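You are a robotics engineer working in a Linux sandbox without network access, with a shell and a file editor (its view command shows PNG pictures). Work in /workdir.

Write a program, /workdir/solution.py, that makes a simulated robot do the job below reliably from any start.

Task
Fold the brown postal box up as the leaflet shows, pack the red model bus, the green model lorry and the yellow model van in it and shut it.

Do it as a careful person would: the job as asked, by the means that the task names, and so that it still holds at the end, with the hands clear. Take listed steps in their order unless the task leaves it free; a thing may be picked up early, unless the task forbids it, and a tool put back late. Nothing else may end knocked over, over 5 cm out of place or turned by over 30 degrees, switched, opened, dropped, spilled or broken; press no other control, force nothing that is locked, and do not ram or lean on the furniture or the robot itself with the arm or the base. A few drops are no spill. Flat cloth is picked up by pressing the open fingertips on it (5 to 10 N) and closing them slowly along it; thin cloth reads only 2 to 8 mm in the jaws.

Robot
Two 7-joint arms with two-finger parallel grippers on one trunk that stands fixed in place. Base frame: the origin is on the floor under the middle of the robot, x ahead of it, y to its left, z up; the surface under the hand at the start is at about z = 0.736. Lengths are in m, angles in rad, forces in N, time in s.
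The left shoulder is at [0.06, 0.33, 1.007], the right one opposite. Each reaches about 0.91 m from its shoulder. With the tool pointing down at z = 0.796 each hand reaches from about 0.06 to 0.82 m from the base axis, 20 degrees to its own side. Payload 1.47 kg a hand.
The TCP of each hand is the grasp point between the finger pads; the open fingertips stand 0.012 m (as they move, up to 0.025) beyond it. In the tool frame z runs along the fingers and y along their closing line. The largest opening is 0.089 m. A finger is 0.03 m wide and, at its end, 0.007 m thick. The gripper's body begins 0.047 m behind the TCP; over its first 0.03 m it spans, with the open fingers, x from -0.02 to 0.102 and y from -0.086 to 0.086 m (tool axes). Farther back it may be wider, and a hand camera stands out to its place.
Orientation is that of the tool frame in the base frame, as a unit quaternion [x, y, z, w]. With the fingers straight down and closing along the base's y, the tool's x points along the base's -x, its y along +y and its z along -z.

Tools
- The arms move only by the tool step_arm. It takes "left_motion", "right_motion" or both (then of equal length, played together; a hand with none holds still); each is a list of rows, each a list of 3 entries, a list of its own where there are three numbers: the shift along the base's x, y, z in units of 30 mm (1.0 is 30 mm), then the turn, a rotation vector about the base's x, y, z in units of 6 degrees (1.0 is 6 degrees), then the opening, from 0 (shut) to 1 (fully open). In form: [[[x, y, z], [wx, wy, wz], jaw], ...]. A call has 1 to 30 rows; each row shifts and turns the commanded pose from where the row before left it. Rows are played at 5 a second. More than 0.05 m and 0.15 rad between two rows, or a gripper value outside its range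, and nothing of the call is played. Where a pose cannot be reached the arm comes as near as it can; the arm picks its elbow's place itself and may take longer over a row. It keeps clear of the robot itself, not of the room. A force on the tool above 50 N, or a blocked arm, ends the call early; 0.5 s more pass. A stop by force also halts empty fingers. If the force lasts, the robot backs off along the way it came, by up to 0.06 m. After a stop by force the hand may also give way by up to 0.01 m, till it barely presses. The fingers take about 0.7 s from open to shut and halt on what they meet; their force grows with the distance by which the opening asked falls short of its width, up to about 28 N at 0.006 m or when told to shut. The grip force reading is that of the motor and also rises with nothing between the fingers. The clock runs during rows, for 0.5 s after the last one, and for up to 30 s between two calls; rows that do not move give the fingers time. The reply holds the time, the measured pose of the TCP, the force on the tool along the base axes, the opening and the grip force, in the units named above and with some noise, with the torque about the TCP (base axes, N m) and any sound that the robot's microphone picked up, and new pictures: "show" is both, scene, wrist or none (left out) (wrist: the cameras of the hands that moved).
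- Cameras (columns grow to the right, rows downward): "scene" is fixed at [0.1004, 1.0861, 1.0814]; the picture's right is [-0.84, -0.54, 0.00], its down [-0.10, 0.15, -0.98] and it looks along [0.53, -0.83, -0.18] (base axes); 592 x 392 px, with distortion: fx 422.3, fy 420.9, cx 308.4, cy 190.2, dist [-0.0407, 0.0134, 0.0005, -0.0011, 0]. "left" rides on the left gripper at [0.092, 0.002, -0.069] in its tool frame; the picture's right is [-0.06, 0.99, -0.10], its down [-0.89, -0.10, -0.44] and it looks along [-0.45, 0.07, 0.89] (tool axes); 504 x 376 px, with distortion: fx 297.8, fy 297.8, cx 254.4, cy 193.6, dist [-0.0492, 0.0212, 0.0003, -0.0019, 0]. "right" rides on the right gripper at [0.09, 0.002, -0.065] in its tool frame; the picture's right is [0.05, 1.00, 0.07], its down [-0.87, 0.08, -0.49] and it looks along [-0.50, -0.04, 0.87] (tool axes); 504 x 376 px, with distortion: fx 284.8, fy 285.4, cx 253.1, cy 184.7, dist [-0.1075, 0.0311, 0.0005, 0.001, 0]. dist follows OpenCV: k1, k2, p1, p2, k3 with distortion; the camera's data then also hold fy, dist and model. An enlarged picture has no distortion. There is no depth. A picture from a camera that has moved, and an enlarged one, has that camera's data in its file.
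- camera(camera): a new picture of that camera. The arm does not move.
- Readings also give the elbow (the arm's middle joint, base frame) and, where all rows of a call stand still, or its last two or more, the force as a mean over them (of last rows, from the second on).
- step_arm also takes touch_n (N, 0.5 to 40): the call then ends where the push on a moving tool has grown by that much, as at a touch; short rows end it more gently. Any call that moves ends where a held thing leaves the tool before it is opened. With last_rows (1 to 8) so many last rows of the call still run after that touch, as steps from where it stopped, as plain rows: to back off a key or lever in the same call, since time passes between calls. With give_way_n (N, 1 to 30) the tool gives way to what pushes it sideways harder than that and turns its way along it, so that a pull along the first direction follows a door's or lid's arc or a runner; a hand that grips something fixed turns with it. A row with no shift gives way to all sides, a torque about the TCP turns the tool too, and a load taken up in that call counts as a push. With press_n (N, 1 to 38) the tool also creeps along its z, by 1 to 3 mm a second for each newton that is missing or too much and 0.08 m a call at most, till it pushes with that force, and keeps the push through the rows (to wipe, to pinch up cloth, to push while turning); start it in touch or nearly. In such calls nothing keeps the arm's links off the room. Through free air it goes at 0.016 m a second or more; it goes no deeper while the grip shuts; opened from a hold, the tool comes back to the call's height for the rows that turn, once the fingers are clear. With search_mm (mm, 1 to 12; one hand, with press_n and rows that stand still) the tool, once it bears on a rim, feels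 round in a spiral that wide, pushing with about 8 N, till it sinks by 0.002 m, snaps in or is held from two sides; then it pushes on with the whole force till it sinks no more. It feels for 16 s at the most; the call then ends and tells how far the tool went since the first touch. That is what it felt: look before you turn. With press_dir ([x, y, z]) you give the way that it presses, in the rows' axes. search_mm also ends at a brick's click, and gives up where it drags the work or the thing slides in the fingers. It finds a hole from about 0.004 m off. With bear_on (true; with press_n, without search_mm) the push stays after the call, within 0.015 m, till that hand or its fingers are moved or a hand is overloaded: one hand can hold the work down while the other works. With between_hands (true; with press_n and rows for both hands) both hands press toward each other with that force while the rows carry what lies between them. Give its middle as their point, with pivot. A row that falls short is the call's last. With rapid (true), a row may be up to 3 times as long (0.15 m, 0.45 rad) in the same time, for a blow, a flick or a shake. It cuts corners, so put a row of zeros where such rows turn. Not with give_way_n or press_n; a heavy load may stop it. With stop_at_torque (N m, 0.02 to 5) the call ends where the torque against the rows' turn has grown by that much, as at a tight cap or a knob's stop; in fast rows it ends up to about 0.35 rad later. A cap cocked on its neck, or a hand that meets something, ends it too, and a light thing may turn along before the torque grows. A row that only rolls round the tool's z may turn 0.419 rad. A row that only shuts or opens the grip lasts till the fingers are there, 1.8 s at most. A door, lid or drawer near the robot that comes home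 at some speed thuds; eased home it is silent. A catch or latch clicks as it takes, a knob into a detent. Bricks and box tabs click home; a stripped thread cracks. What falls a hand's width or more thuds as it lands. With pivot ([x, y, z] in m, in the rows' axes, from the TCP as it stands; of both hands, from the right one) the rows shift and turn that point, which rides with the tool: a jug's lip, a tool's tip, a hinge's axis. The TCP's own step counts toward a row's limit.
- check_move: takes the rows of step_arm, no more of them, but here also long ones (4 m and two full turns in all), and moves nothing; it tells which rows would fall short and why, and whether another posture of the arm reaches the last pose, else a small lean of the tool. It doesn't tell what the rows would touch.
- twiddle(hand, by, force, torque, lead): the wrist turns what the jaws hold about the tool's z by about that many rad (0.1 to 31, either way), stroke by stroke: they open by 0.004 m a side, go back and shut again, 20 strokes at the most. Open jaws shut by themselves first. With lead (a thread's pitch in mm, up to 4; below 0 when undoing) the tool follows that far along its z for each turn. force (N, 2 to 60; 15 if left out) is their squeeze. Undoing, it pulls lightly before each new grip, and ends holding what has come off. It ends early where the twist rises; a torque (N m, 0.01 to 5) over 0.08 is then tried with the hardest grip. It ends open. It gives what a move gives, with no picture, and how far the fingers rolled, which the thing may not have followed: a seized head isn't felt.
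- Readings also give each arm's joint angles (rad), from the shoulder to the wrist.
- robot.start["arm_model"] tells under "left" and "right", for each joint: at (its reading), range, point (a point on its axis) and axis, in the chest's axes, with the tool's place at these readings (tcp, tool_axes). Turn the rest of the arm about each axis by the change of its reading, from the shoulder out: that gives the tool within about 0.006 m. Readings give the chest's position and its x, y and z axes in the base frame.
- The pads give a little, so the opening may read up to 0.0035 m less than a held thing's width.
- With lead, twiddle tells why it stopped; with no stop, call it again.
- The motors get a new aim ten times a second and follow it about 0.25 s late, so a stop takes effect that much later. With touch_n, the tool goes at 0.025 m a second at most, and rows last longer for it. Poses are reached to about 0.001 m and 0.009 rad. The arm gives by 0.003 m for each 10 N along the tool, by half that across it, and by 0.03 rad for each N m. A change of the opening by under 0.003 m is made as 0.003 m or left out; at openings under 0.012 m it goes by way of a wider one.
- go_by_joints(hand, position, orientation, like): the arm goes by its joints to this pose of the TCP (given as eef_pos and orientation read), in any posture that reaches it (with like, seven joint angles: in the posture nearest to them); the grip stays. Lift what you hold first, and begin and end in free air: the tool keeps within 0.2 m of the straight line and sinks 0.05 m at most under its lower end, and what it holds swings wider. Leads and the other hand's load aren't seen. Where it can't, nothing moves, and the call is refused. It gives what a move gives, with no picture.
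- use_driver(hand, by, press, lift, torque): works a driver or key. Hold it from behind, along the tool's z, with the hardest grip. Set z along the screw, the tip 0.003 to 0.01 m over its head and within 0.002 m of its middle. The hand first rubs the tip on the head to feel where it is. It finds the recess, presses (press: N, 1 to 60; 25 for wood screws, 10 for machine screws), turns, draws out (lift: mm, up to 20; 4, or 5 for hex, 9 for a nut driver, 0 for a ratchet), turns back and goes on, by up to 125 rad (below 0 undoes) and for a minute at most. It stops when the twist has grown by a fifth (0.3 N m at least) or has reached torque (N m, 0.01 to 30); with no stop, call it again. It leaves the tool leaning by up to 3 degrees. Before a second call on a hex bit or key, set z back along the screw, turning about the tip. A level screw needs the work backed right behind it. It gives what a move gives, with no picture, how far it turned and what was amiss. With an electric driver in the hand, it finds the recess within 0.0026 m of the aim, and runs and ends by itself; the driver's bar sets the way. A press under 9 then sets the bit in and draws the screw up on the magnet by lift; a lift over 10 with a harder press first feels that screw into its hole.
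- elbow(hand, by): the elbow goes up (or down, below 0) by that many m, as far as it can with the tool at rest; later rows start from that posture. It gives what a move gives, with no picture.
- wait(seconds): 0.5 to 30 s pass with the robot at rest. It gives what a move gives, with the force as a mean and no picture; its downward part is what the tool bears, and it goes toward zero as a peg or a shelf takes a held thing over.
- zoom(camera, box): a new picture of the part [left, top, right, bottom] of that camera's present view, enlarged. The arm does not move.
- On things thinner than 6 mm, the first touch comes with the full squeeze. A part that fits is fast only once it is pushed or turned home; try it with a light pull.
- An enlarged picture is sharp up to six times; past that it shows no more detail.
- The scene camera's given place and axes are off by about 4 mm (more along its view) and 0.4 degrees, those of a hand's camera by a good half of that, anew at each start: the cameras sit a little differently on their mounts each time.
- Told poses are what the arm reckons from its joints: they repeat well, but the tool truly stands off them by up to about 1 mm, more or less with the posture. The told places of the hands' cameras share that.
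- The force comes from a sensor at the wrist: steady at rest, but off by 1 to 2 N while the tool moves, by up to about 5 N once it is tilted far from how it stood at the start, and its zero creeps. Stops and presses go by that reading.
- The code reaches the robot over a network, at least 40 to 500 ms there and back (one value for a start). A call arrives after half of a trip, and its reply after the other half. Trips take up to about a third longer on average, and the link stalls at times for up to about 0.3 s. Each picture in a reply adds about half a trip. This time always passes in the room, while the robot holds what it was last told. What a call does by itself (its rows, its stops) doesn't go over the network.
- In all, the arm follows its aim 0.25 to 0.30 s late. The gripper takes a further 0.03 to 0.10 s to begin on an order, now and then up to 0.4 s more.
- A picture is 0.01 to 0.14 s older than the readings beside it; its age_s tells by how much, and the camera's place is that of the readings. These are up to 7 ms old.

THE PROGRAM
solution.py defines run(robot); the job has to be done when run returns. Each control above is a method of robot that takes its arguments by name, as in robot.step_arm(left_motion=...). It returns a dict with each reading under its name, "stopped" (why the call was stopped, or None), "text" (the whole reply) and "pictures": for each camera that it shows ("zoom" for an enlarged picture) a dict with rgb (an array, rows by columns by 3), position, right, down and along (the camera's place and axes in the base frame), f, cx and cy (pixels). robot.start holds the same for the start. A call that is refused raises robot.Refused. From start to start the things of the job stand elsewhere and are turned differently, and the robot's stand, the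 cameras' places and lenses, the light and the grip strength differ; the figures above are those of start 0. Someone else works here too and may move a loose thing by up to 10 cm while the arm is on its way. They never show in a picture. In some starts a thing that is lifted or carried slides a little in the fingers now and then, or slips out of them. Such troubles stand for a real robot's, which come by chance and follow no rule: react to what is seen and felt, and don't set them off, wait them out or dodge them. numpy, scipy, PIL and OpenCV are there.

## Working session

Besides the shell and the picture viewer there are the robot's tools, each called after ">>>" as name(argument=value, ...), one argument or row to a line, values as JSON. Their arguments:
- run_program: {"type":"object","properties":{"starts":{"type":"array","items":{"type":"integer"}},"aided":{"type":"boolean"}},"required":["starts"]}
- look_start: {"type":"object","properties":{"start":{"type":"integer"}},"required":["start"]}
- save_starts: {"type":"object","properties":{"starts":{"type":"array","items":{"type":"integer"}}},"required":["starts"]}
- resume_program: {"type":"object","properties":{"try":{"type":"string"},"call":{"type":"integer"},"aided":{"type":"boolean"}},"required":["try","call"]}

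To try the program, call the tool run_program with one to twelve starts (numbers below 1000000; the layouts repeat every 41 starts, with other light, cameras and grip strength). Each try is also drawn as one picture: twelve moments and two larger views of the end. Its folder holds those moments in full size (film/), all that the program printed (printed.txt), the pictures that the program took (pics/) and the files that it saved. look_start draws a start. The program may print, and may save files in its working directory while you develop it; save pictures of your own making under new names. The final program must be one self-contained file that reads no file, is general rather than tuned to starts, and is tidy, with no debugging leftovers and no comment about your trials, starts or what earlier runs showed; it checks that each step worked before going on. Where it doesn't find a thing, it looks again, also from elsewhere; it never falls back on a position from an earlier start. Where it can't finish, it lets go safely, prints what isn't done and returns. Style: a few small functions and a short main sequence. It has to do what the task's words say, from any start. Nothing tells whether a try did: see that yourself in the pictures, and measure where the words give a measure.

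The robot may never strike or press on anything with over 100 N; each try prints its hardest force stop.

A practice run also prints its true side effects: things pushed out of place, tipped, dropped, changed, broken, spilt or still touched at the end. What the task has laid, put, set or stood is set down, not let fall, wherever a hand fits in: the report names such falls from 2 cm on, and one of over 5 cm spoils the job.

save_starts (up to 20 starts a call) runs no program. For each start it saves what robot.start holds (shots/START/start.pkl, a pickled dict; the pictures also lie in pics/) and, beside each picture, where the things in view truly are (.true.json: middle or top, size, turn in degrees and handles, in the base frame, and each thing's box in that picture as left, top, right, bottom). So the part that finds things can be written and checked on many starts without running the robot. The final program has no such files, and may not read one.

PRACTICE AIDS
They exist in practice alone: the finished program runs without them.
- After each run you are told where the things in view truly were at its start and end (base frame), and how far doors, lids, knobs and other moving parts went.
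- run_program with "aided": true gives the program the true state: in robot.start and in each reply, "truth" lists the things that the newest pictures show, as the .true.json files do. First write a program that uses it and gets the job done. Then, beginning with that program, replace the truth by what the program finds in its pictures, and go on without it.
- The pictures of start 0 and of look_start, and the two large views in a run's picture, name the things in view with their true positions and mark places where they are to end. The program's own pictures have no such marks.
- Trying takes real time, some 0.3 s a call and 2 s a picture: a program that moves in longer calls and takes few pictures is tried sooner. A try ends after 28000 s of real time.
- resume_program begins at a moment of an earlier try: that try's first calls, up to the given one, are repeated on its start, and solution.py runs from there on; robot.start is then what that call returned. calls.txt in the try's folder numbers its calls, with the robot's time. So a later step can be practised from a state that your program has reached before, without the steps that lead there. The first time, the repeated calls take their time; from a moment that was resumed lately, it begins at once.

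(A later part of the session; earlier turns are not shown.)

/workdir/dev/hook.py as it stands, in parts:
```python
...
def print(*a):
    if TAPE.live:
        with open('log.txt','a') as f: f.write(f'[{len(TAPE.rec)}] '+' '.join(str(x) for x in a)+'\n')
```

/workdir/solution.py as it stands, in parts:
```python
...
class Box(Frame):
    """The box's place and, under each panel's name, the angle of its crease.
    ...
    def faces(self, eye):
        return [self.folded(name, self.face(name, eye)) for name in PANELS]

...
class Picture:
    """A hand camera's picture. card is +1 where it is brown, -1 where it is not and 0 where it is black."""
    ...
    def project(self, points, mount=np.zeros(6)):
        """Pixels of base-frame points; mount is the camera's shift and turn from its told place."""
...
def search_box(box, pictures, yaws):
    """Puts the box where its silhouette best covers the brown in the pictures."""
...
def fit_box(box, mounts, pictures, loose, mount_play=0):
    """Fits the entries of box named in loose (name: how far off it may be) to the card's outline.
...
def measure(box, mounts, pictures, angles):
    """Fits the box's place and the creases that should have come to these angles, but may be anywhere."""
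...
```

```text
truly, parts that move: brown postal box back wall turns from 90 (shut) to 0 (open) degrees: -0 at the start, -0 to 90.5 on the way, 88.8 at the end; brown postal box left side turns from 90 (shut) to 0 (open) degrees: -0 at the start, -0 to 148.4 on the way, 89.8 at the end; brown postal box right side turns from 90 (shut) to 0 (open) degrees: -0 at the start, -0 to 151.9 on the way, 89.4 at the end; brown postal box left back ear turns from 90 (shut) to 0 (open) degrees: 0 at the start, -34.6 to 160 on the way, 89.5 at the end; brown postal box right back ear turns from 90 (shut) to 0 (open) degrees: 0 at the start, -48.5 to 159.4 on the way, 89.5 at the end; brown postal box front wall turns from 90 (shut) to 0 (open) degrees: -0 at the start, -0 to 90.6 on the way, 89.4 at the end; brown postal box lid turns from 90 (shut) to 0 (open) degrees: 0 at the start, -0.5 to 92.6 on the way, 92.6 at the end; brown postal box wall top turns from 90 (shut) to 0 (open) degrees: -0 at the start, -1.7 to 87.7 on the way, 86.4 at the end

start 2016: the program ran to its end; ended at 888 s after 404 calls; force stops 0; side effects: none; picture: runs/062_start2016/film.png
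truly, at the start (base frame, m): brown postal box middle [0.469, 0.168, 0.747], turned -4.0 degrees; red model bus middle [0.536, -0.105, 0.765], turned -95.0 degrees; brown postal box inside top [0.47, 0.17, 0.748], turned -4.0 degrees; green model lorry middle [0.48, -0.11, 0.765], turned -112.0 degrees; yellow model van middle [0.427, -0.166, 0.765], turned 104.0 degrees; model board middle [0.489, -0.127, 0.75], turned -74.0 degrees; brown postal box inner wall middle [0.459, 0.014, 0.747], turned to -0.0 degrees (shut 90.0, open 0.0); brown postal box left side middle [0.358, 0.176, 0.747], turned to -0.0 degrees (shut 90.0, open 0.0); brown postal box left back ear middle [0.364, 0.272, 0.747], turned to 0.0 degrees (shut 90.0, open 0.0); brown postal box back wall middle [0.476, 0.265, 0.747], turned to -0.0 degrees (shut 90.0, open 0.0); brown postal box wall top middle [0.461, 0.042, 0.747], turned to -0.0 degrees (shut 90.0, open 0.0); brown postal box front wall middle [0.463, 0.071, 0.747], turned to -0.0 degrees (shut 90.0, open 0.0); brown postal box left front ear middle [0.351, 0.079, 0.747], turned to -0.0 degrees (shut 90.0, open 0.0); brown postal box left lid wing middle [0.382, 0.367, 0.747], turned to 0.0 degrees (shut 90.0, open 0.0); brown postal box lid middle [0.482, 0.357, 0.747], turned to 0.0 degrees (shut 90.0, open 0.0); brown postal box right side middle [0.581, 0.161, 0.747], turned to -0.0 degrees (shut 90.0, open 0.0)
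truly, at the end (base frame, m): brown postal box right lid wing middle [0.418, 0.058, 0.777], turned to 97.7 degrees (shut 90.0, open 0.0); brown postal box left lid wing middle [0.415, 0.216, 0.777], turned to 99.5 degrees (shut 90.0, open 0.0); brown postal box right side middle [0.416, 0.051, 0.773], turned to 89.4 degrees (shut 90.0, open 0.0); brown postal box left side middle [0.413, 0.224, 0.773], turned to 89.4 degrees (shut 90.0, open 0.0); brown postal box lid middle [0.419, 0.138, 0.796], turned to 91.9 degrees (shut 90.0, open 0.0); brown postal box back wall middle [0.486, 0.139, 0.773], turned to 90.0 degrees (shut 90.0, open 0.0); brown postal box wall top middle [0.346, 0.136, 0.798], turned to 86.6 degrees (shut 90.0, open 0.0); brown postal box lid flap middle [0.353, 0.137, 0.773], turned to 88.3 degrees (shut 90.0, open 0.0); brown postal box inner wall middle [0.349, 0.136, 0.773], turned to 92.6 degrees (shut 90.0, open 0.0); brown postal box front wall middle [0.342, 0.136, 0.773], turned to 89.4 degrees (shut 90.0, open 0.0); model board middle [0.489, -0.127, 0.75], turned -74.0 degrees
truly, parts that move: brown postal box inner wall turns from 90 (shut) to 0 (open) degrees: -0 at the start, -0 to 141.6 on the way, 92.6 at the end; brown postal box left side turns from 90 (shut) to 0 (open) degrees: -0 at the start, -0 to 149.6 on the way, 89.4 at the end; brown postal box left back ear turns from 90 (shut) to 0 (open) degrees: 0 at the start, -39.1 to 159.4 on the way, 89.6 at the end; brown postal box back wall turns from 90 (shut) to 0 (open) degrees: -0 at the start, -0.4 to 90.5 on the way, 90 at the end; brown postal box wall top turns from 90 (shut) to 0 (open) degrees: -0 at the start, -1.9 to 87.8 on the way, 86.6 at the end; brown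 postal box front wall turns from 90 (shut) to 0 (open) degrees: -0 at the start, -0 to 90.6 on the way, 89.4 at the end; brown postal box left front ear turns from 90 (shut) to 0 (open) degrees: -0 at the start, -39.2 to 159.3 on the way, 89.6 at the end; brown postal box left lid wing turns from 90 (shut) to 0 (open) degrees: 0 at the start, 0 to 170.1 on the way, 99.5 at the end

start 2021: the program ran to its end; ended at 915 s after 391 calls; force stops 0; side effects: none; picture: runs/062_start2021/film.png
truly, at the start (base frame, m): brown postal box middle [0.572, 0.149, 0.747], turned -91.0 degrees; red model bus middle [0.661, -0.153, 0.765], turned -123.0 degrees; brown postal box inside top [0.573, 0.149, 0.748], turned -91.0 degrees; green model lorry middle [0.547, -0.069, 0.764], turned -135.0 degrees; yellow model van middle [0.622, -0.097, 0.765], turned -63.0 degrees; model board middle [0.607, -0.118, 0.75], turned 53.0 degrees; brown postal box inner wall middle [0.417, 0.151, 0.747], turned to -0.0 degrees (shut 90.0, open 0.0); brown postal box wall top middle [0.446, 0.151, 0.747], turned to -0.0 degrees (shut 90.0, open 0.0); brown postal box front wall middle [0.474, 0.15, 0.747], turned to -0.0 degrees (shut 90.0, open 0.0); brown postal box left front ear middle [0.476, 0.262, 0.747], turned to -0.0 degrees (shut 90.0, open 0.0); brown postal box right front ear middle [0.473, 0.038, 0.747], turned to -0.0 degrees (shut 90.0, open 0.0); brown postal box right side middle [0.57, 0.037, 0.747], turned to -0.0 degrees (shut 90.0, open 0.0); brown postal box left side middle [0.573, 0.261, 0.747], turned to -0.0 degrees (shut 90.0, open 0.0); brown postal box right back ear middle [0.667, 0.036, 0.747], turned to 0.0 degrees (shut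 90.0, open 0.0); brown postal box back wall middle [0.669, 0.148, 0.747], turned to -0.0 degrees (shut 90.0, open 0.0); brown postal box left back ear middle [0.67, 0.26, 0.747], turned to 0.0 degrees (shut 90.0, open 0.0)
truly, at the end (base frame, m): brown postal box right lid wing middle [0.45, 0.058, 0.778], turned to 96.8 degrees (shut 90.0, open 0.0); brown postal box left lid wing middle [0.449, 0.216, 0.778], turned to 100.3 degrees (shut 90.0, open 0.0); brown postal box right side middle [0.445, 0.051, 0.772], turned to 89.5 degrees (shut 90.0, open 0.0); brown postal box left side middle [0.445, 0.224, 0.772], turned to 89.5 degrees (shut 90.0, open 0.0); brown postal box lid middle [0.452, 0.137, 0.797], turned to 93.2 degrees (shut 90.0, open 0.0); brown postal box back wall middle [0.518, 0.138, 0.772], turned to 87.6 degrees (shut 90.0, open 0.0); brown postal box wall top middle [0.377, 0.137, 0.798], turned to 85.6 degrees (shut 90.0, open 0.0); brown postal box lid flap middle [0.385, 0.137, 0.775], turned to 86.5 degrees (shut 90.0, open 0.0); brown postal box inner wall middle [0.38, 0.137, 0.773], turned to 93.6 degrees (shut 90.0, open 0.0); brown postal box front wall middle [0.373, 0.137, 0.772], turned to 89.5 degrees (shut 90.0, open 0.0); model board middle [0.608, -0.118, 0.75], turned 53.0 degrees
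truly, parts that move: brown postal box inner wall turns from 90 (shut) to 0 (open) degrees: -0 at the start, -0.4 to 146.9 on the way, 93.6 at the end; brown postal box wall top turns from 90 (shut) to 0 (open) degrees: -0 at the start, -0.4 to 86.9 on the way, 85.6 at the end; brown postal box front wall turns from 90 (shut) to 0 (open) degrees: -0 at the start, -0 to 90.6 on the way, 89.5 at the end; brown postal box left front ear turns from 90 (shut) to 0 (open) degrees: -0 at the start, -31.5 to 161.8 on the way, 89.6 at the end; brown postal box right front ear turns from 90 (shut) to 0 (open) degrees: -0 at the start, -40.6 to 158.4 on the way, 89.6 at the end; brown postal box right side turns from 90 (shut) to 0 (open) degrees: -0 at the start, -0 to 149.9 on the way, 89.5 at the end; brown postal box left side turns from 90 (shut) to 0 (open) degrees: -0 at the start, -0 to 147.7 on the way, 89.5 at the end; brown postal box right back ear turns from 90 (shut) to 0 (open) degrees: 0 at the start, -40.5 to 161.4 on the way, 89.4 at the end

start 2028: the program ran to its end; ended at 1039 s after 434 calls; force stops 0; side effects: none; picture: runs/062_start2028/film.png
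truly, at the start (base frame, m): brown postal box middle [0.401, 0.238, 0.742], turned 6.0 degrees; red model bus middle [0.47, -0.027, 0.761], turned -117.0 degrees; brown postal box inside top [0.401, 0.24, 0.743], turned 6.0 degrees; green model lorry middle [0.355, -0.016, 0.76], turned -119.0 degrees; yellow model van middle [0.395, -0.044, 0.761], turned -137.0 degrees; model board middle [0.4, -0.031, 0.745], turned -98.0 degrees; brown postal box back wall middle [0.39, 0.335, 0.742], turned to -0.0 degrees (shut 90.0, open 0.0); brown postal box right back ear middle [0.501, 0.347, 0.742], turned to 0.0 degrees (shut 90.0, open 0.0); brown postal box left back ear middle [0.279, 0.322, 0.742], turned to 0.0 degrees (shut 90.0, open 0.0); brown postal box right side middle [0.512, 0.251, 0.742], turned to -0.0 degrees (shut 90.0, open 0.0); brown postal box left side middle [0.289, 0.226, 0.742], turned to -0.0 degrees (shut 90.0, open 0.0); brown postal box inner wall middle [0.418, 0.085, 0.742], turned to -0.0 degrees (shut 90.0, open 0.0); brown postal box lid middle [0.379, 0.427, 0.742], turned to 0.0 degrees (shut 90.0, open 0.0); brown postal box front wall middle [0.412, 0.142, 0.742], turned to -0.0 degrees (shut 90.0, open 0.0); brown postal box wall top middle [0.415, 0.113, 0.742], turned to -0.0 degrees (shut 90.0, open 0.0); brown postal box right lid wing middle [0.48, 0.441, 0.742], turned to 0.0 degrees (shut 90.0, open 0.0)
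truly, at the end (base frame, m): brown postal box lid middle [0.421, 0.17, 0.791], turned to 94.1 degrees (shut 90.0, open 0.0); brown postal box right lid wing middle [0.424, 0.091, 0.772], turned to 96.9 degrees (shut 90.0, open 0.0); brown postal box right side middle [0.42, 0.083, 0.768], turned to 89.6 degrees (shut 90.0, open 0.0); brown postal box back wall middle [0.486, 0.175, 0.768], turned to 87.7 degrees (shut 90.0, open 0.0); brown postal box left back ear middle [0.478, 0.233, 0.768], turned to 89.4 degrees (shut 90.0, open 0.0); brown postal box left lid wing middle [0.413, 0.25, 0.772], turned to 96.4 degrees (shut 90.0, open 0.0); brown postal box left side middle [0.408, 0.256, 0.768], turned to 89.6 degrees (shut 90.0, open 0.0); brown postal box wall top middle [0.346, 0.165, 0.793], turned to 85.0 degrees (shut 90.0, open 0.0); brown postal box lid flap middle [0.354, 0.166, 0.768], turned to 85.7 degrees (shut 90.0, open 0.0); brown postal box inner wall middle [0.349, 0.165, 0.768], turned to 94.2 degrees (shut 90.0, open 0.0); brown postal box front wall middle [0.342, 0.165, 0.768], turned to 89.5 degrees (shut 90.0, open 0.0); model board middle [0.4, -0.031, 0.745], turned -98.0 degrees; postal box leaflet middle [0.778, 0.463, 0.873], turned -92.0 degrees; small yellow t-shirt middle [0.544, 0.655, 0.77], its own corners (two of the hem, then the upper outer ends) [[0.489, 0.641, 0.742], [0.504, 0.703, 0.742], [0.529, 0.751, 0.741], [0.587, 0.636, 0.741]], the middle of its top edge [0.534, 0.707, 0.773], 21% lying open
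truly, parts that move: brown postal box back wall turns from 90 (shut) to 0 (open) degrees: -0 at the start, -0.5 to 90.5 on the way, 87.7 at the end; brown postal box right back ear turns from 90 (shut) to 0 (open) degrees: 0 at the start, -49.5 to 159 on the way, 89.4 at the end; brown postal box left back ear turns from 90 (shut) to 0 (open) degrees: 0 at the start, -27.9 to 160 on the way, 89.4 at the end; brown postal box right side turns from 90 (shut) to 0 (open) degrees: -0 at the start, -0 to 152.2 on the way, 89.6 at the end; brown postal box left side turns from 90 (shut) to 0 (open) degrees: -0 at the start, -0 to 146.7 on the way, 89.6 at the end; brown postal box inner wall turns from 90 (shut) to 0 (open) degrees: -0 at the start, -0 to 139.2 on the way, 94.2 at the end; brown postal box lid turns from 90 (shut) to 0 (open) degrees: 0 at the start, -0.5 to 94.1 on the way, 94.1 at the end; brown postal box front wall turns from 90 (shut) to 0 (open) degrees: -0 at the start, -0 to 90.6 on the way, 89.5 at the end

start 2031: the program ran to its end; ended at 933 s after 408 calls; force stops 0; side effects: none; picture: runs/062_start2031/film.png
truly, at the start (base frame, m): brown postal box middle [0.403, 0.198, 0.75], turned 9.0 degrees; red model bus middle [0.39, -0.12, 0.769], turned 138.0 degrees; brown postal box inside top [0.403, 0.199, 0.752], turned 9.0 degrees; green model lorry middle [0.453, -0.111, 0.769], turned -79.0 degrees; yellow model van middle [0.365, -0.166, 0.77], turned 111.0 degrees; brown postal box right back ear middle [0.498, 0.312, 0.75], turned to 0.0 degrees (shut 90.0, open 0.0); brown postal box back wall middle [0.387, 0.294, 0.75], turned to -0.0 degrees (shut 90.0, open 0.0); brown postal box right side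 middle [0.514, 0.216, 0.75], turned to -0.0 degrees (shut 90.0, open 0.0); brown postal box right lid wing middle [0.472, 0.404, 0.75], turned to 0.0 degrees (shut 90.0, open 0.0); brown postal box lid middle [0.372, 0.385, 0.75], turned to 0.0 degrees (shut 90.0, open 0.0); model board middle [0.404, -0.14, 0.754], turned -44.0 degrees; brown postal box right front ear middle [0.529, 0.12, 0.75], turned to -0.0 degrees (shut 90.0, open 0.0); brown postal box front wall middle [0.419, 0.102, 0.75], turned to -0.0 degrees (shut 90.0, open 0.0); brown postal box left back ear middle [0.277, 0.275, 0.75], turned to 0.0 degrees (shut 90.0, open 0.0); brown postal box left side middle [0.292, 0.179, 0.75], turned to -0.0 degrees (shut 90.0, open 0.0); brown postal box wall top middle [0.424, 0.073, 0.75], turned to -0.0 degrees (shut 90.0, open 0.0)
truly, at the end (base frame, m): brown postal box middle [0.396, 0.121, 0.75], turned -90.0 degrees; brown postal box right lid wing middle [0.4, 0.042, 0.781], turned to 99.6 degrees (shut 90.0, open 0.0); brown postal box left lid wing middle [0.4, 0.2, 0.781], turned to 98.1 degrees (shut 90.0, open 0.0); brown postal box right side middle [0.396, 0.034, 0.776], turned to 89.4 degrees (shut 90.0, open 0.0); brown postal box left side middle [0.396, 0.208, 0.776], turned to 89.5 degrees (shut 90.0, open 0.0); brown postal box lid middle [0.403, 0.121, 0.8], turned to 92.9 degrees (shut 90.0, open 0.0); brown postal box back wall middle [0.468, 0.121, 0.776], turned to 88.3 degrees (shut 90.0, open 0.0); brown postal box wall top middle [0.328, 0.121, 0.802], turned to 86.2 degrees (shut 90.0, open 0.0); brown postal box lid flap middle [0.336, 0.121, 0.778], turned to 87.0 degrees (shut 90.0, open 0.0); brown postal box inner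 wall middle [0.331, 0.121, 0.777], turned to 93.0 degrees (shut 90.0, open 0.0); brown postal box front wall middle [0.324, 0.121, 0.776], turned to 89.4 degrees (shut 90.0, open 0.0); model board middle [0.404, -0.14, 0.754], turned -44.0 degrees; small yellow t-shirt middle [0.489, 0.631, 0.779], its own corners (two of the hem, then the upper outer ends) [[0.435, 0.614, 0.75], [0.446, 0.676, 0.75], [0.469, 0.726, 0.75], [0.533, 0.614, 0.75]], the middle of its top edge [0.476, 0.682, 0.782], 21% lying open
truly, parts that move: brown postal box right back ear turns from 90 (shut) to 0 (open) degrees: 0 at the start, -50.8 to 159.2 on the way, 89.5 at the end; brown postal box back wall turns from 90 (shut) to 0 (open) degrees: -0 at the start, -0.6 to 90.5 on the way, 88.3 at the end; brown postal box right side turns from 90 (shut) to 0 (open) degrees: -0 at the start, -0 to 152.6 on the way, 89.4 at the end; brown postal box right lid wing turns from 90 (shut) to 0 (open) degrees: 0 at the start, 0 to 169.8 on the way, 99.6 at the end; brown postal box lid turns from 90 (shut) to 0 (open) degrees: 0 at the start, -0.5 to 92.9 on the way, 92.9 at the end; brown postal box right front ear turns from 90 (shut) to 0 (open) degrees: -0 at the start, -50.8 to 158.9 on the way, 89.6 at the end; brown postal box front wall turns from 90 (shut) to 0 (open) degrees: -0 at the start, -0 to 90.6 on the way, 89.4 at the end; brown postal box left back ear turns from 90 (shut) to 0 (open) degrees: 0 at the start, -31.4 to 159.6 on the way, 89.5 at the end

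start 2040: the program ran to its end; ended at 972 s after 430 calls; force stops 0; side effects: none; picture: runs/062_start2040/film.png
truly, at the start (base frame, m): brown postal box middle [0.387, 0.222, 0.75], turned -4.0 degrees; red model bus middle [0.453, -0.161, 0.768], turned -2.0 degrees; brown postal box inside top [0.387, 0.223, 0.752], turned -4.0 degrees; green model lorry middle [0.413, -0.102, 0.768], turned -111.0 degrees; yellow model van middle [0.376, -0.067, 0.768], turned 91.0 degrees; model board middle [0.405, -0.114, 0.753], turned -134.0 degrees; brown postal box right side middle [0.499, 0.215, 0.75], turned to -0.0 degrees (shut 90.0, open 0.0); brown postal box front wall middle [0.381, 0.124, 0.75], turned to -0.0 degrees (shut 90.0, open 0.0); brown postal box back wall middle [0.393, 0.319, 0.75], turned to -0.0 degrees (shut 90.0, open 0.0); brown postal box wall top middle [0.379, 0.096, 0.75], turned to -0.0 degrees (shut 90.0, open 0.0); brown postal box right front ear middle [0.493, 0.117, 0.75], turned to -0.0 degrees (shut 90.0, open 0.0); brown postal box right back ear middle [0.505, 0.311, 0.75], turned to 0.0 degrees (shut 90.0, open 0.0); brown postal box left side middle [0.275, 0.229, 0.75], turned to -0.0 degrees (shut 90.0, open 0.0); brown postal box inner wall middle [0.377, 0.067, 0.75], turned to -0.0 degrees (shut 90.0, open 0.0); brown postal box left front ear middle [0.269, 0.131, 0.75], turned to -0.0 degrees (shut 90.0, open 0.0); brown postal box left back ear middle [0.282, 0.325, 0.75], turned to 0.0 degrees (shut 90.0, open 0.0)
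truly, at the end (base frame, m): brown postal box left lid wing middle [0.429, 0.231, 0.781], turned to 97.7 degrees (shut 90.0, open 0.0); brown postal box right lid wing middle [0.431, 0.072, 0.781], turned to 94.5 degrees (shut 90.0, open 0.0); brown postal box left side middle [0.424, 0.239, 0.776], turned to 89.8 degrees (shut 90.0, open 0.0); brown postal box right side middle [0.427, 0.065, 0.776], turned to 89.5 degrees (shut 90.0, open 0.0); brown postal box lid middle [0.433, 0.152, 0.8], turned to 93.5 degrees (shut 90.0, open 0.0); brown postal box back wall middle [0.498, 0.153, 0.776], turned to 87.6 degrees (shut 90.0, open 0.0); brown postal box wall top middle [0.357, 0.151, 0.801], turned to 86.8 degrees (shut 90.0, open 0.0); brown postal box lid flap middle [0.365, 0.151, 0.777], turned to 86.2 degrees (shut 90.0, open 0.0); brown postal box inner wall middle [0.361, 0.151, 0.776], turned to 92.4 degrees (shut 90.0, open 0.0); brown postal box front wall middle [0.354, 0.151, 0.776], turned to 89.4 degrees (shut 90.0, open 0.0); model board middle [0.405, -0.114, 0.753], turned -134.0 degrees; postal box leaflet middle [0.75, 0.573, 0.881], turned -87.0 degrees
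truly, parts that move: brown postal box right side turns from 90 (shut) to 0 (open) degrees: -0 at the start, -0 to 148.7 on the way, 89.5 at the end; brown postal box front wall turns from 90 (shut) to 0 (open) degrees: -0 at the start, -0 to 90.6 on the way, 89.4 at the end; brown postal box back wall turns from 90 (shut) to 0 (open) degrees: -0 at the start, -0.3 to 90.5 on the way, 87.6 at the end; brown postal box wall top turns from 90 (shut) to 0 (open) degrees: -0 at the start, -0.2 to 88 on the way, 86.8 at the end; brown postal box right front ear turns from 90 (shut) to 0 (open) degrees: -0 at the start, -36 to 159.4 on the way, 89.6 at the end; brown postal box right back ear turns from 90 (shut) to 0 (open) degrees: 0 at the start, -35.9 to 158.9 on the way, 89.4 at the end; brown postal box left side turns from 90 (shut) to 0 (open) degrees: -0 at the start, -0 to 146.8 on the way, 89.8 at the end; brown postal box inner wall turns from 90 (shut) to 0 (open) degrees: -0 at the start, -0 to 144.7 on the way, 92.4 at the end

start 2041: the program ran to its end; ended at 1033 s after 415 calls; force stops 0; side effects: none; picture: runs/062_start2041/film.png
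truly, at the start (base frame, m): brown postal box middle [0.431, 0.184, 0.751], turned 0.0 degrees; red model bus middle [0.384, -0.111, 0.768], turned 38.0 degrees; brown postal box inside top [0.431, 0.186, 0.753], turned 0.0 degrees; green model lorry middle [0.434, -0.126, 0.769], turned 34.0 degrees; yellow model van middle [0.455, -0.189, 0.77], turned -54.0 degrees; model board middle [0.431, -0.14, 0.754], turned 43.0 degrees; brown postal box back wall middle [0.431, 0.282, 0.751], turned to -0.0 degrees (shut 90.0, open 0.0); brown postal box left back ear middle [0.319, 0.281, 0.751], turned to 0.0 degrees (shut 90.0, open 0.0); brown postal box left side middle [0.319, 0.184, 0.751], turned to -0.0 degrees (shut 90.0, open 0.0); brown postal box lid middle [0.431, 0.374, 0.751], turned to 0.0 degrees (shut 90.0, open 0.0); brown postal box right back ear middle [0.543, 0.281, 0.751], turned to 0.0 degrees (shut 90.0, open 0.0); brown postal box front wall middle [0.431, 0.087, 0.751], turned to -0.0 degrees (shut 90.0, open 0.0); brown postal box right side middle [0.543, 0.185, 0.751], turned to -0.0 degrees (shut 90.0, open 0.0); brown postal box left lid wing middle [0.329, 0.377, 0.751], turned to 0.0 degrees (shut 90.0, open 0.0); brown postal box left front ear middle [0.319, 0.087, 0.751], turned to -0.0 degrees (shut 90.0, open 0.0); brown postal box wall top middle [0.431, 0.058, 0.751], turned to -0.0 degrees (shut 90.0, open 0.0)
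truly, at the end (base frame, m): brown postal box right lid wing middle [0.407, 0.048, 0.781], turned to 99.2 degrees (shut 90.0, open 0.0); brown postal box left lid wing middle [0.407, 0.206, 0.781], turned to 97.7 degrees (shut 90.0, open 0.0); brown postal box right side middle [0.404, 0.04, 0.777], turned to 89.4 degrees (shut 90.0, open 0.0); brown postal box left side middle [0.404, 0.213, 0.777], turned to 89.6 degrees (shut 90.0, open 0.0); brown postal box lid middle [0.409, 0.126, 0.8], turned to 92.2 degrees (shut 90.0, open 0.0); brown postal box back wall middle [0.476, 0.127, 0.777], turned to 89.8 degrees (shut 90.0, open 0.0); brown postal box wall top middle [0.336, 0.126, 0.803], turned to 87.2 degrees (shut 90.0, open 0.0); brown postal box lid flap middle [0.343, 0.126, 0.777], turned to 87.9 degrees (shut 90.0, open 0.0); brown postal box inner wall middle [0.339, 0.126, 0.778], turned to 92.0 degrees (shut 90.0, open 0.0); brown postal box front wall middle [0.332, 0.126, 0.777], turned to 89.4 degrees (shut 90.0, open 0.0); model board middle [0.431, -0.139, 0.754], turned 43.0 degrees; small yellow t-shirt middle [0.572, 0.615, 0.78], its own corners (two of the hem, then the upper outer ends) [[0.518, 0.6, 0.751], [0.532, 0.662, 0.751], [0.557, 0.711, 0.751], [0.616, 0.595, 0.751]], the middle of its top edge [0.562, 0.666, 0.783], 21% lying open; postal box leaflet middle [0.8, 0.48, 0.883], turned -93.0 degrees
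truly, parts that move: brown postal box back wall turns from 90 (shut) to 0 (open) degrees: -0 at the start, -0.1 to 90.5 on the way, 89.8 at the end; brown postal box left back ear turns from 90 (shut) to 0 (open) degrees: 0 at the start, -28.6 to 159.5 on the way, 89.6 at the end; brown postal box left side turns from 90 (shut) to 0 (open) degrees: -0 at the start, -0 to 147 on the way, 89.6 at the end; brown postal box lid turns from 90 (shut) to 0 (open) degrees: 0 at the start, -0.5 to 92.2 on the way, 92.2 at the end; brown postal box right back ear turns from 90 (shut) to 0 (open) degrees: 0 at the start, -49.4 to 158.7 on the way, 89.6 at the end; brown postal box front wall turns from 90 (shut) to 0 (open) degrees: -0 at the start, -0 to 90.6 on the way, 89.4 at the end; brown postal box right side turns from 90 (shut) to 0 (open) degrees: -0 at the start, -0 to 152.1 on the way, 89.4 at the end; brown postal box left lid wing turns from 90 (shut) to 0 (open) degrees: 0 at the start, 0 to 166.1 on the way, 97.7 at the end
```

```bash
cd /workdir; ls runs/062_start40; ls runs/062_start40/pics | tail -16; ls runs/062_start40/film; tail -30 runs/062_start40/calls.txt | cut -c1-150; wc -c runs/062*/printed.txt
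```

```text
calls.txt
film
film.png
pics
printed.txt
solution.py
380_right.json
380_right.png
382_right.json
382_right.png
392_left.json
392_left.png
393_right.json
393_right.png
395_left.json
395_left.png
396_right.json
396_right.png
414_left.json
414_left.png
415_right.json
415_right.png
00_0s.png
01_34s.png
02_74s.png
03_106s.png
04_139s.png
05_199s.png
06_257s.png
07_359s.png
08_460s.png
09_570s.png
10_797s.png
11_848s.png
337 778.2 s step_arm
338 781.3 s step_arm
339 783.4 s step_arm
340 785.9 s step_arm
341 789.2 s step_arm
342 791.7 s step_arm
343 797.5 s step_arm
344 797.6 s camera
345 797.9 s camera
346 804.6 s step_arm
347 804.7 s camera
348 804.9 s camera
349 806.8 s step_arm
350 808.3 s step_arm
351 809.6 s step_arm
352 813.7 s step_arm
353 816.0 s step_arm
354 817.3 s step_arm
355 818.6 s go_by_joints
356 820.3 s step_arm
357 821.9 s step_arm
358 824.8 s step_arm
359 826.3 s step_arm
360 830.9 s step_arm
361 836.5 s wait
362 838.7 s step_arm
363 841.8 s step_arm
364 846.9 s step_arm
365 847.1 s camera
366 847.3 s camera
  0 runs/062_start2009/printed.txt
 94 runs/062_start2010/printed.txt
  0 runs/062_start2011/printed.txt
 47 runs/062_start2012/printed.txt
  0 runs/062_start2014/printed.txt
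  0 runs/062_start2016/printed.txt
  0 runs/062_start2021/printed.txt
  0 runs/062_start2028/printed.txt
  0 runs/062_start2031/printed.txt
  0 runs/062_start2040/printed.txt
  0 runs/062_start2041/printed.txt
  0 runs/062_start40/printed.txt
141 total
```

View /workdir/runs/062_start40/film.png

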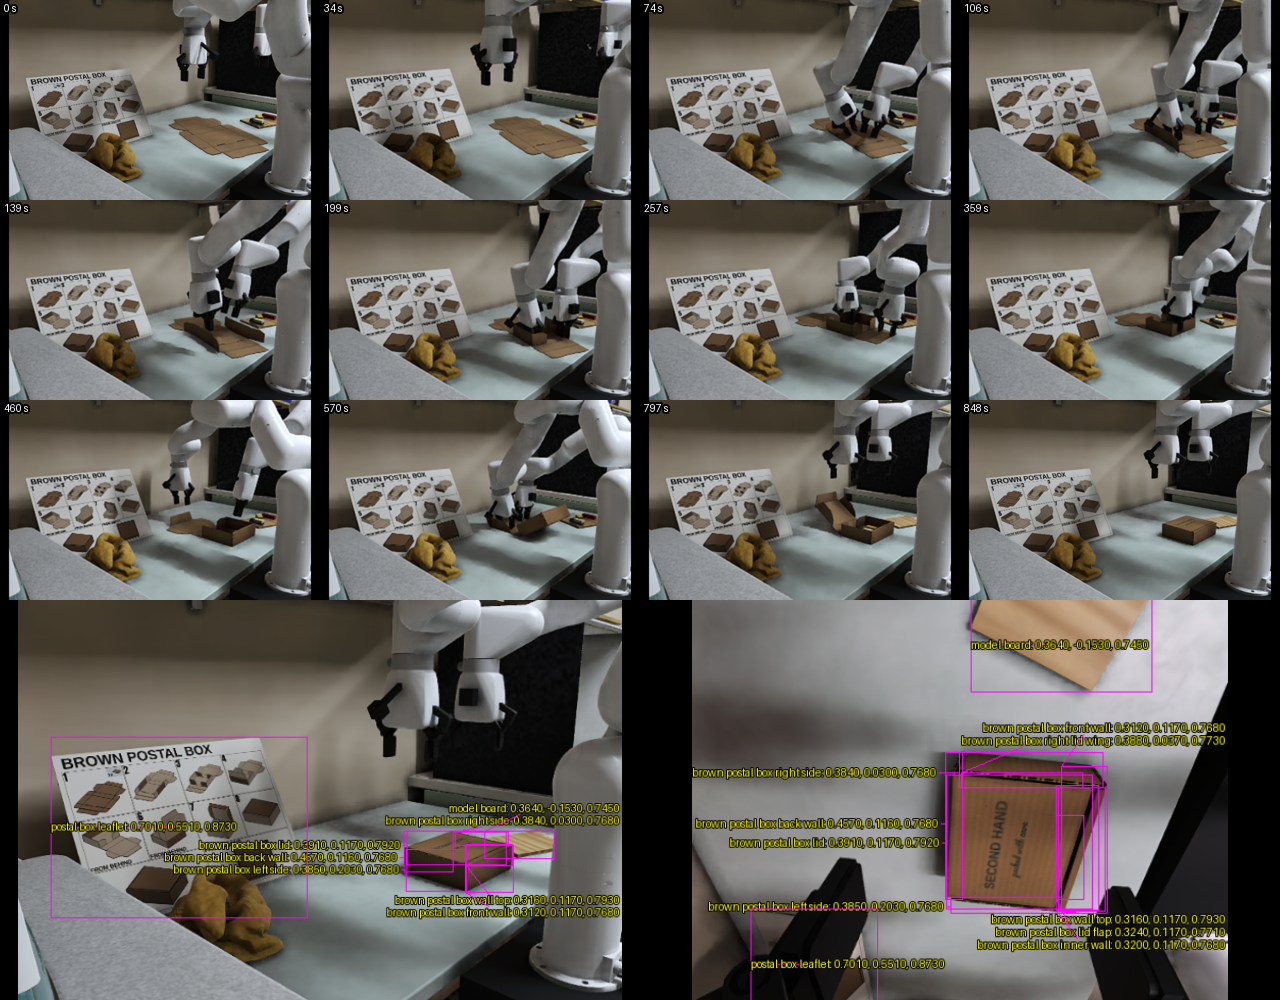

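```bash
cd /workdir; cat > tmp/ver.py <<'EOF'
import sys,glob,cv2,numpy as np
run=sys.argv[1]; tiles=[]
for d in sorted(glob.glob(f'runs/{run}_start*'),key=lambda d:int(d.split('start')[1])):
    L=sorted(glob.glob(d+'/pics/*_left.png'),key=lambda p:int(p.split('/')[-1].split('_')[0]))
    R=sorted(glob.glob(d+'/pics/*_right.png'),key=lambda p:int(p.split('/')[-1].split('_')[0]))
    t=np.hstack([cv2.resize(cv2.imread(p),(266,198),interpolation=cv2.INTER_AREA) for p in (R[-3],L[-1])])
    cv2.putText(t,d.split('start')[1],(4,16),0,.55,(0,255,255),2); tiles.append(t)
while len(tiles)%3: tiles.append(tiles[0]*0)
cv2.imwrite('tmp/ver.png',np.vstack([np.hstack(tiles[i:i+3]) for i in range(0,len(tiles),3)]))
EOF
python3 tmp/ver.py 062
```

```text
(no output)
```

View /workdir/tmp/ver.png

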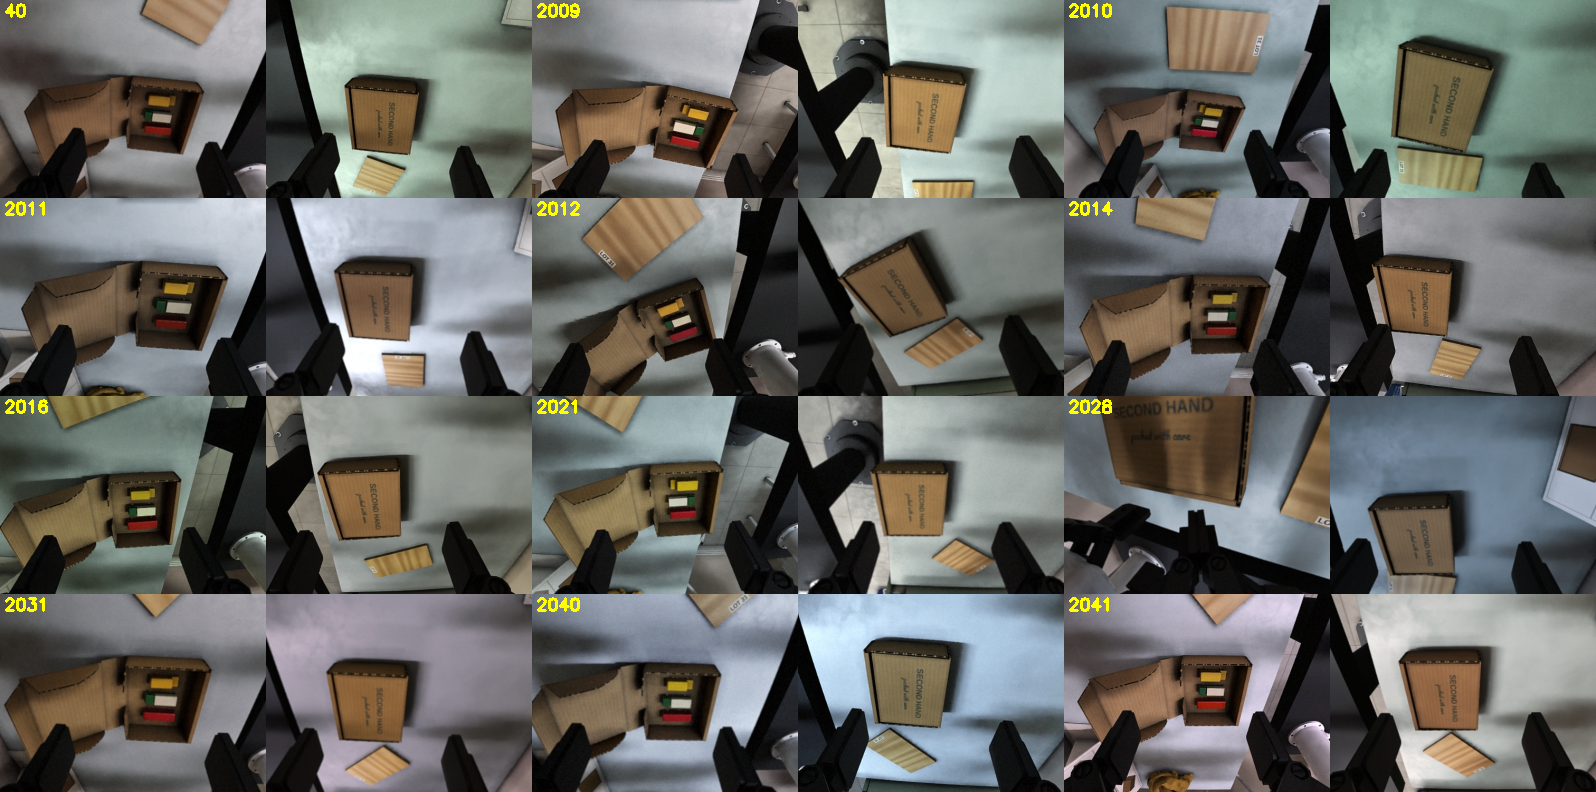

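```bash
cd /workdir; ls runs/062_start2028/pics/*.png | tail -18; tail -70 runs/062_start2028/calls.txt | awk '{printf "%s:%s:%s ", $1,$2,$4}'; python3 - <<'EOF'
import glob,cv2,numpy as np
P=sorted(glob.glob('runs/062_start2028/pics/*.png'))[-14:]
T=[]
for p in P:
    t=cv2.resize(cv2.imread(p),(378,282),interpolation=cv2.INTER_AREA); cv2.putText(t,p.split('/')[-1],(4,16),0,.55,(0,255,255),2); T.append(t)
while len(T)%4: T.append(T[0]*0)
cv2.imwrite('tmp/a.png',np.vstack([np.hstack(T[i:i+4]) for i in range(0,len(T),4)]))
EOF
```

```text
runs/062_start2028/pics/406_right.png
runs/062_start2028/pics/417_left.png
runs/062_start2028/pics/418_right.png
runs/062_start2028/pics/421_right.png
runs/062_start2028/pics/424_right.png
runs/062_start2028/pics/426_right.png
runs/062_start2028/pics/436_left.png
runs/062_start2028/pics/437_right.png
runs/062_start2028/pics/440_left.png
runs/062_start2028/pics/441_right.png
runs/062_start2028/pics/459_left.png
runs/062_start2028/pics/460_right.png
runs/062_start2028/pics/464_left.png
runs/062_start2028/pics/465_right.png
runs/062_start2028/pics/482_left.png
runs/062_start2028/pics/483_right.png
runs/062_start2028/pics/486_left.png
runs/062_start2028/pics/487_right.png
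365:879.2:step_arm 366:880.4:go_by_joints 367:880.6:camera 368:881.0:camera 369:888.3:step_arm 370:889.6:go_by_joints 371:889.9:camera 372:893.8:step_arm 373:895.1:step_arm 374:895.3:camera 375:897.0:step_arm 376:897.2:camera 377:901.3:step_arm 378:903.0:step_arm 379:906.0:step_arm 380:907.9:step_arm 381:910.4:step_arm 382:913.9:step_arm 383:916.4:step_arm 384:922.0:step_arm 385:923.5:go_by_joints 386:923.7:camera 387:924.1:camera 388:930.5:step_arm 389:930.7:camera 390:931.1:camera 391:932.9:step_arm 392:934.5:step_arm 393:935.8:step_arm 394:940.0:step_arm 395:942.3:step_arm 396:943.8:step_arm 397:945.3:go_by_joints 398:947.1:step_arm 399:948.8:step_arm 400:949.7:step_arm 401:953.5:step_arm 402:955.8:step_arm 403:960.4:step_arm 404:966.1:wait 405:968.2:step_arm 406:971.5:step_arm 407:976.5:step_arm 408:976.7:camera 409:977.0:camera 410:984.5:step_arm 411:985.9:go_by_joints 412:986.1:camera 413:986.4:camera 414:987.9:step_arm 415:989.4:step_arm 416:990.7:step_arm 417:997.1:step_arm 418:999.4:step_arm 419:1000.7:step_arm 420:1002.2:go_by_joints 421:1004.0:step_arm 422:1005.5:step_arm 423:1008.6:step_arm 424:1010.1:step_arm 425:1014.7:step_arm 426:1020.4:wait 427:1023.1:step_arm 428:1026.2:step_arm 429:1031.0:step_arm 430:1031.2:camera 431:1031.5:camera 432:1038.1:step_arm 433:1038.3:camera 434:1038.6:camera 
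```

View /workdir/tmp/a.png

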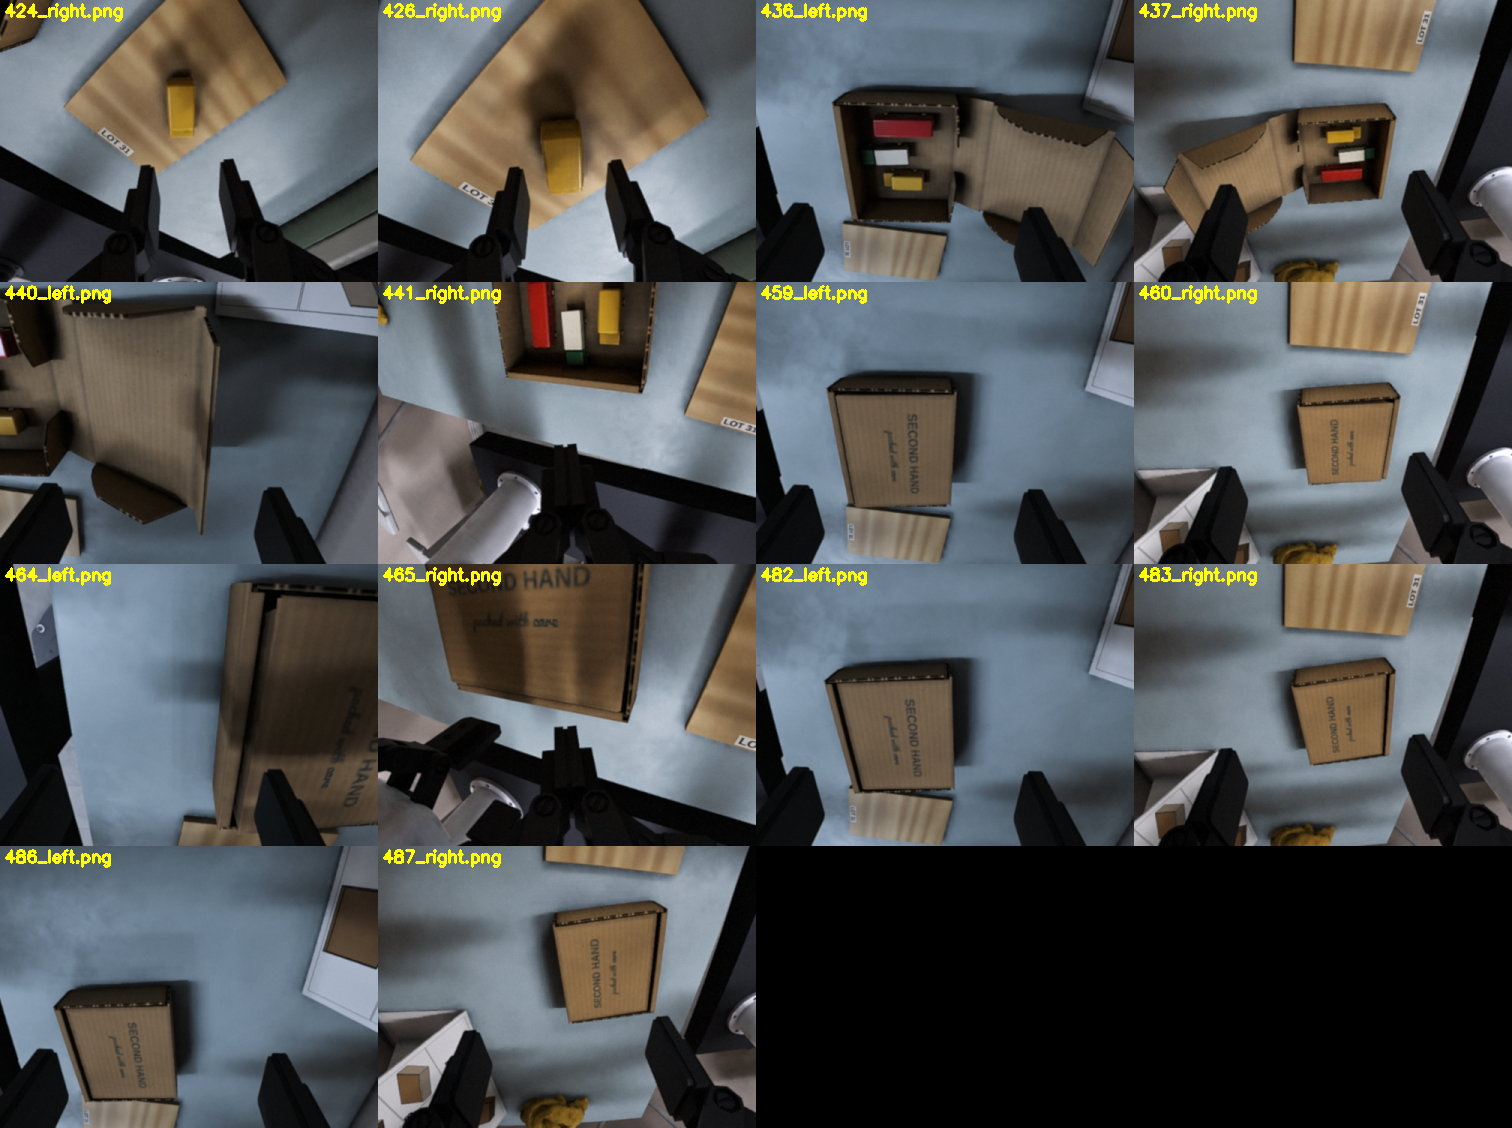

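```bash
cd /workdir; cat runs/062_start2028/pics/459_left.json; ls runs/062_start2028/pics | head -24; cat > tmp/rp.py <<'EOF'
import sys,glob,json,cv2,numpy as np; sys.path.insert(0,'/workdir')
import solution as S
def pic(p):
    d=json.load(open(p[:-4]+'.json')); d['rgb']=cv2.imread(p)[...,::-1]; return S.Picture('left' if 'left' in p else 'right',d)
def files(run): return [p for p in sorted(glob.glob(f'/workdir/runs/{run}/pics/*.png')) if 'scene' not in p and '/000_' not in p]
def calib(run,z):
    P=[pic(p) for p in files(run)[:8]]
    box=S.Box(dict.fromkeys(S.PANELS,0),x=480,y=100,z=740,yaw=0); m={h:np.zeros(6) for h in S.SIDE}
    S.search_box(box,P,range(-180,180,4)); S.fit_box(box,m,P,dict(x=20,y=20,z=20,yaw=5)); box['z']=z
    q=S.fit_box(box,m,P,dict(x=20,y=20,yaw=5),mount_play=True); return box,m,q
def draw(box,m,P):
    out=[]
    for p in P:
        im=np.ascontiguousarray(cv2.resize(p.data['rgb'][...,::-1],None,fx=1.5,fy=1.5))
        for f in box.faces(p.eye): cv2.polylines(im,[np.round(p.project(f,m[p.hand])*1.5).astype(np.int32)],True,(0,255,0),1)
        out.append(im)
    return np.hstack(out)
EOF
cat > tmp/t40.py <<'EOF'
from rp import *
run='062_start2028'; box,m,q=calib(run,740.5); print(q)
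F=files(run); g=lambda *n:[pic([p for p in F if f'/{k}_' in p][0]) for k in n]
import re
box.update({k:90 for k in S.PANELS if re.search('side|front|top|inner',k)}); box.update({'left back ear':85,'right back ear':85,'left wing':95,'right wing':95,'flap':55,'back wall':35,'x':420,'y':170,'yaw':-8})
P=g(436,437); S.search_box(box,P,range(-30,30,4)); print(S.measure(box,m,P,{'back wall':35}),{k:round(float(v),1) for k,v in box.items() if k in('x','y','yaw','lid','back wall','flap')})
ims=[]
for n in ((459,460),(482,483),(486,487)):
    P=g(*n)
    for search in (0,1):
        A={'lid':93,'back wall':88,'flap':87}; b=S.Box(box,**A)
        if search: S.search_box(b,P,box['yaw']+np.arange(-72,73,4))
        q=S.measure(b,m,P,A); print(n,search,round(q,2),{k:round(float(v),1) for k,v in b.items() if k in('x','y','yaw','lid','back wall','flap')})
        if q>.7: box=b; break
    ims.append(draw(b,m,P))
cv2.imwrite('/workdir/tmp/a.png',np.vstack(ims[:2]))
EOF
cd tmp; python3 t40.py
```

```text
{"position": [0.4726, 0.3558, 1.0611], "right": [0.9994, 0.0279, 0.0196], "down": [0.0163, -0.8953, 0.4451], "along": [0.0299, -0.4445, -0.8953], "f": 329.9, "cx": 251.8, "cy": 192.0, "fy": 330.8, "dist": [-0.0689, 0.0122, 0.0005, -0.0003, 0], "model": "radial", "age_s": 0.116}000_left.json
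000_left.png
000_right.json
000_right.png
000_scene.json
000_scene.png
004_left.json
004_left.png
005_right.json
005_right.png
008_left.json
008_left.png
009_right.json
009_right.png
012_left.json
012_left.png
013_right.json
013_right.png
015_left.json
015_left.png
016_right.json
016_right.png
026_left.json
026_left.png
0.9973661106233538
0.8176100628930818 {'back wall': 33.7, 'lid': 0.0, 'flap': 55.0, 'x': 432.3, 'y': 180.9, 'yaw': -0.2}
(459, 460) 0 0.71 {'back wall': 94.5, 'lid': 72.2, 'flap': 78.5, 'x': 423.3, 'y': 179.2, 'yaw': -0.2}
(482, 483) 0 0.53 {'back wall': 88.4, 'lid': 10.9, 'flap': 44.7, 'x': 413.3, 'y': 170.0, 'yaw': 3.9}
(482, 483) 1 0.55 {'back wall': 88.1, 'lid': 11.6, 'flap': 8.6, 'x': 413.2, 'y': 169.6, 'yaw': 4.0}
(486, 487) 0 0.81 {'back wall': 85.6, 'lid': 96.4, 'flap': 85.0, 'x': 413.1, 'y': 169.7, 'yaw': 3.8}
```

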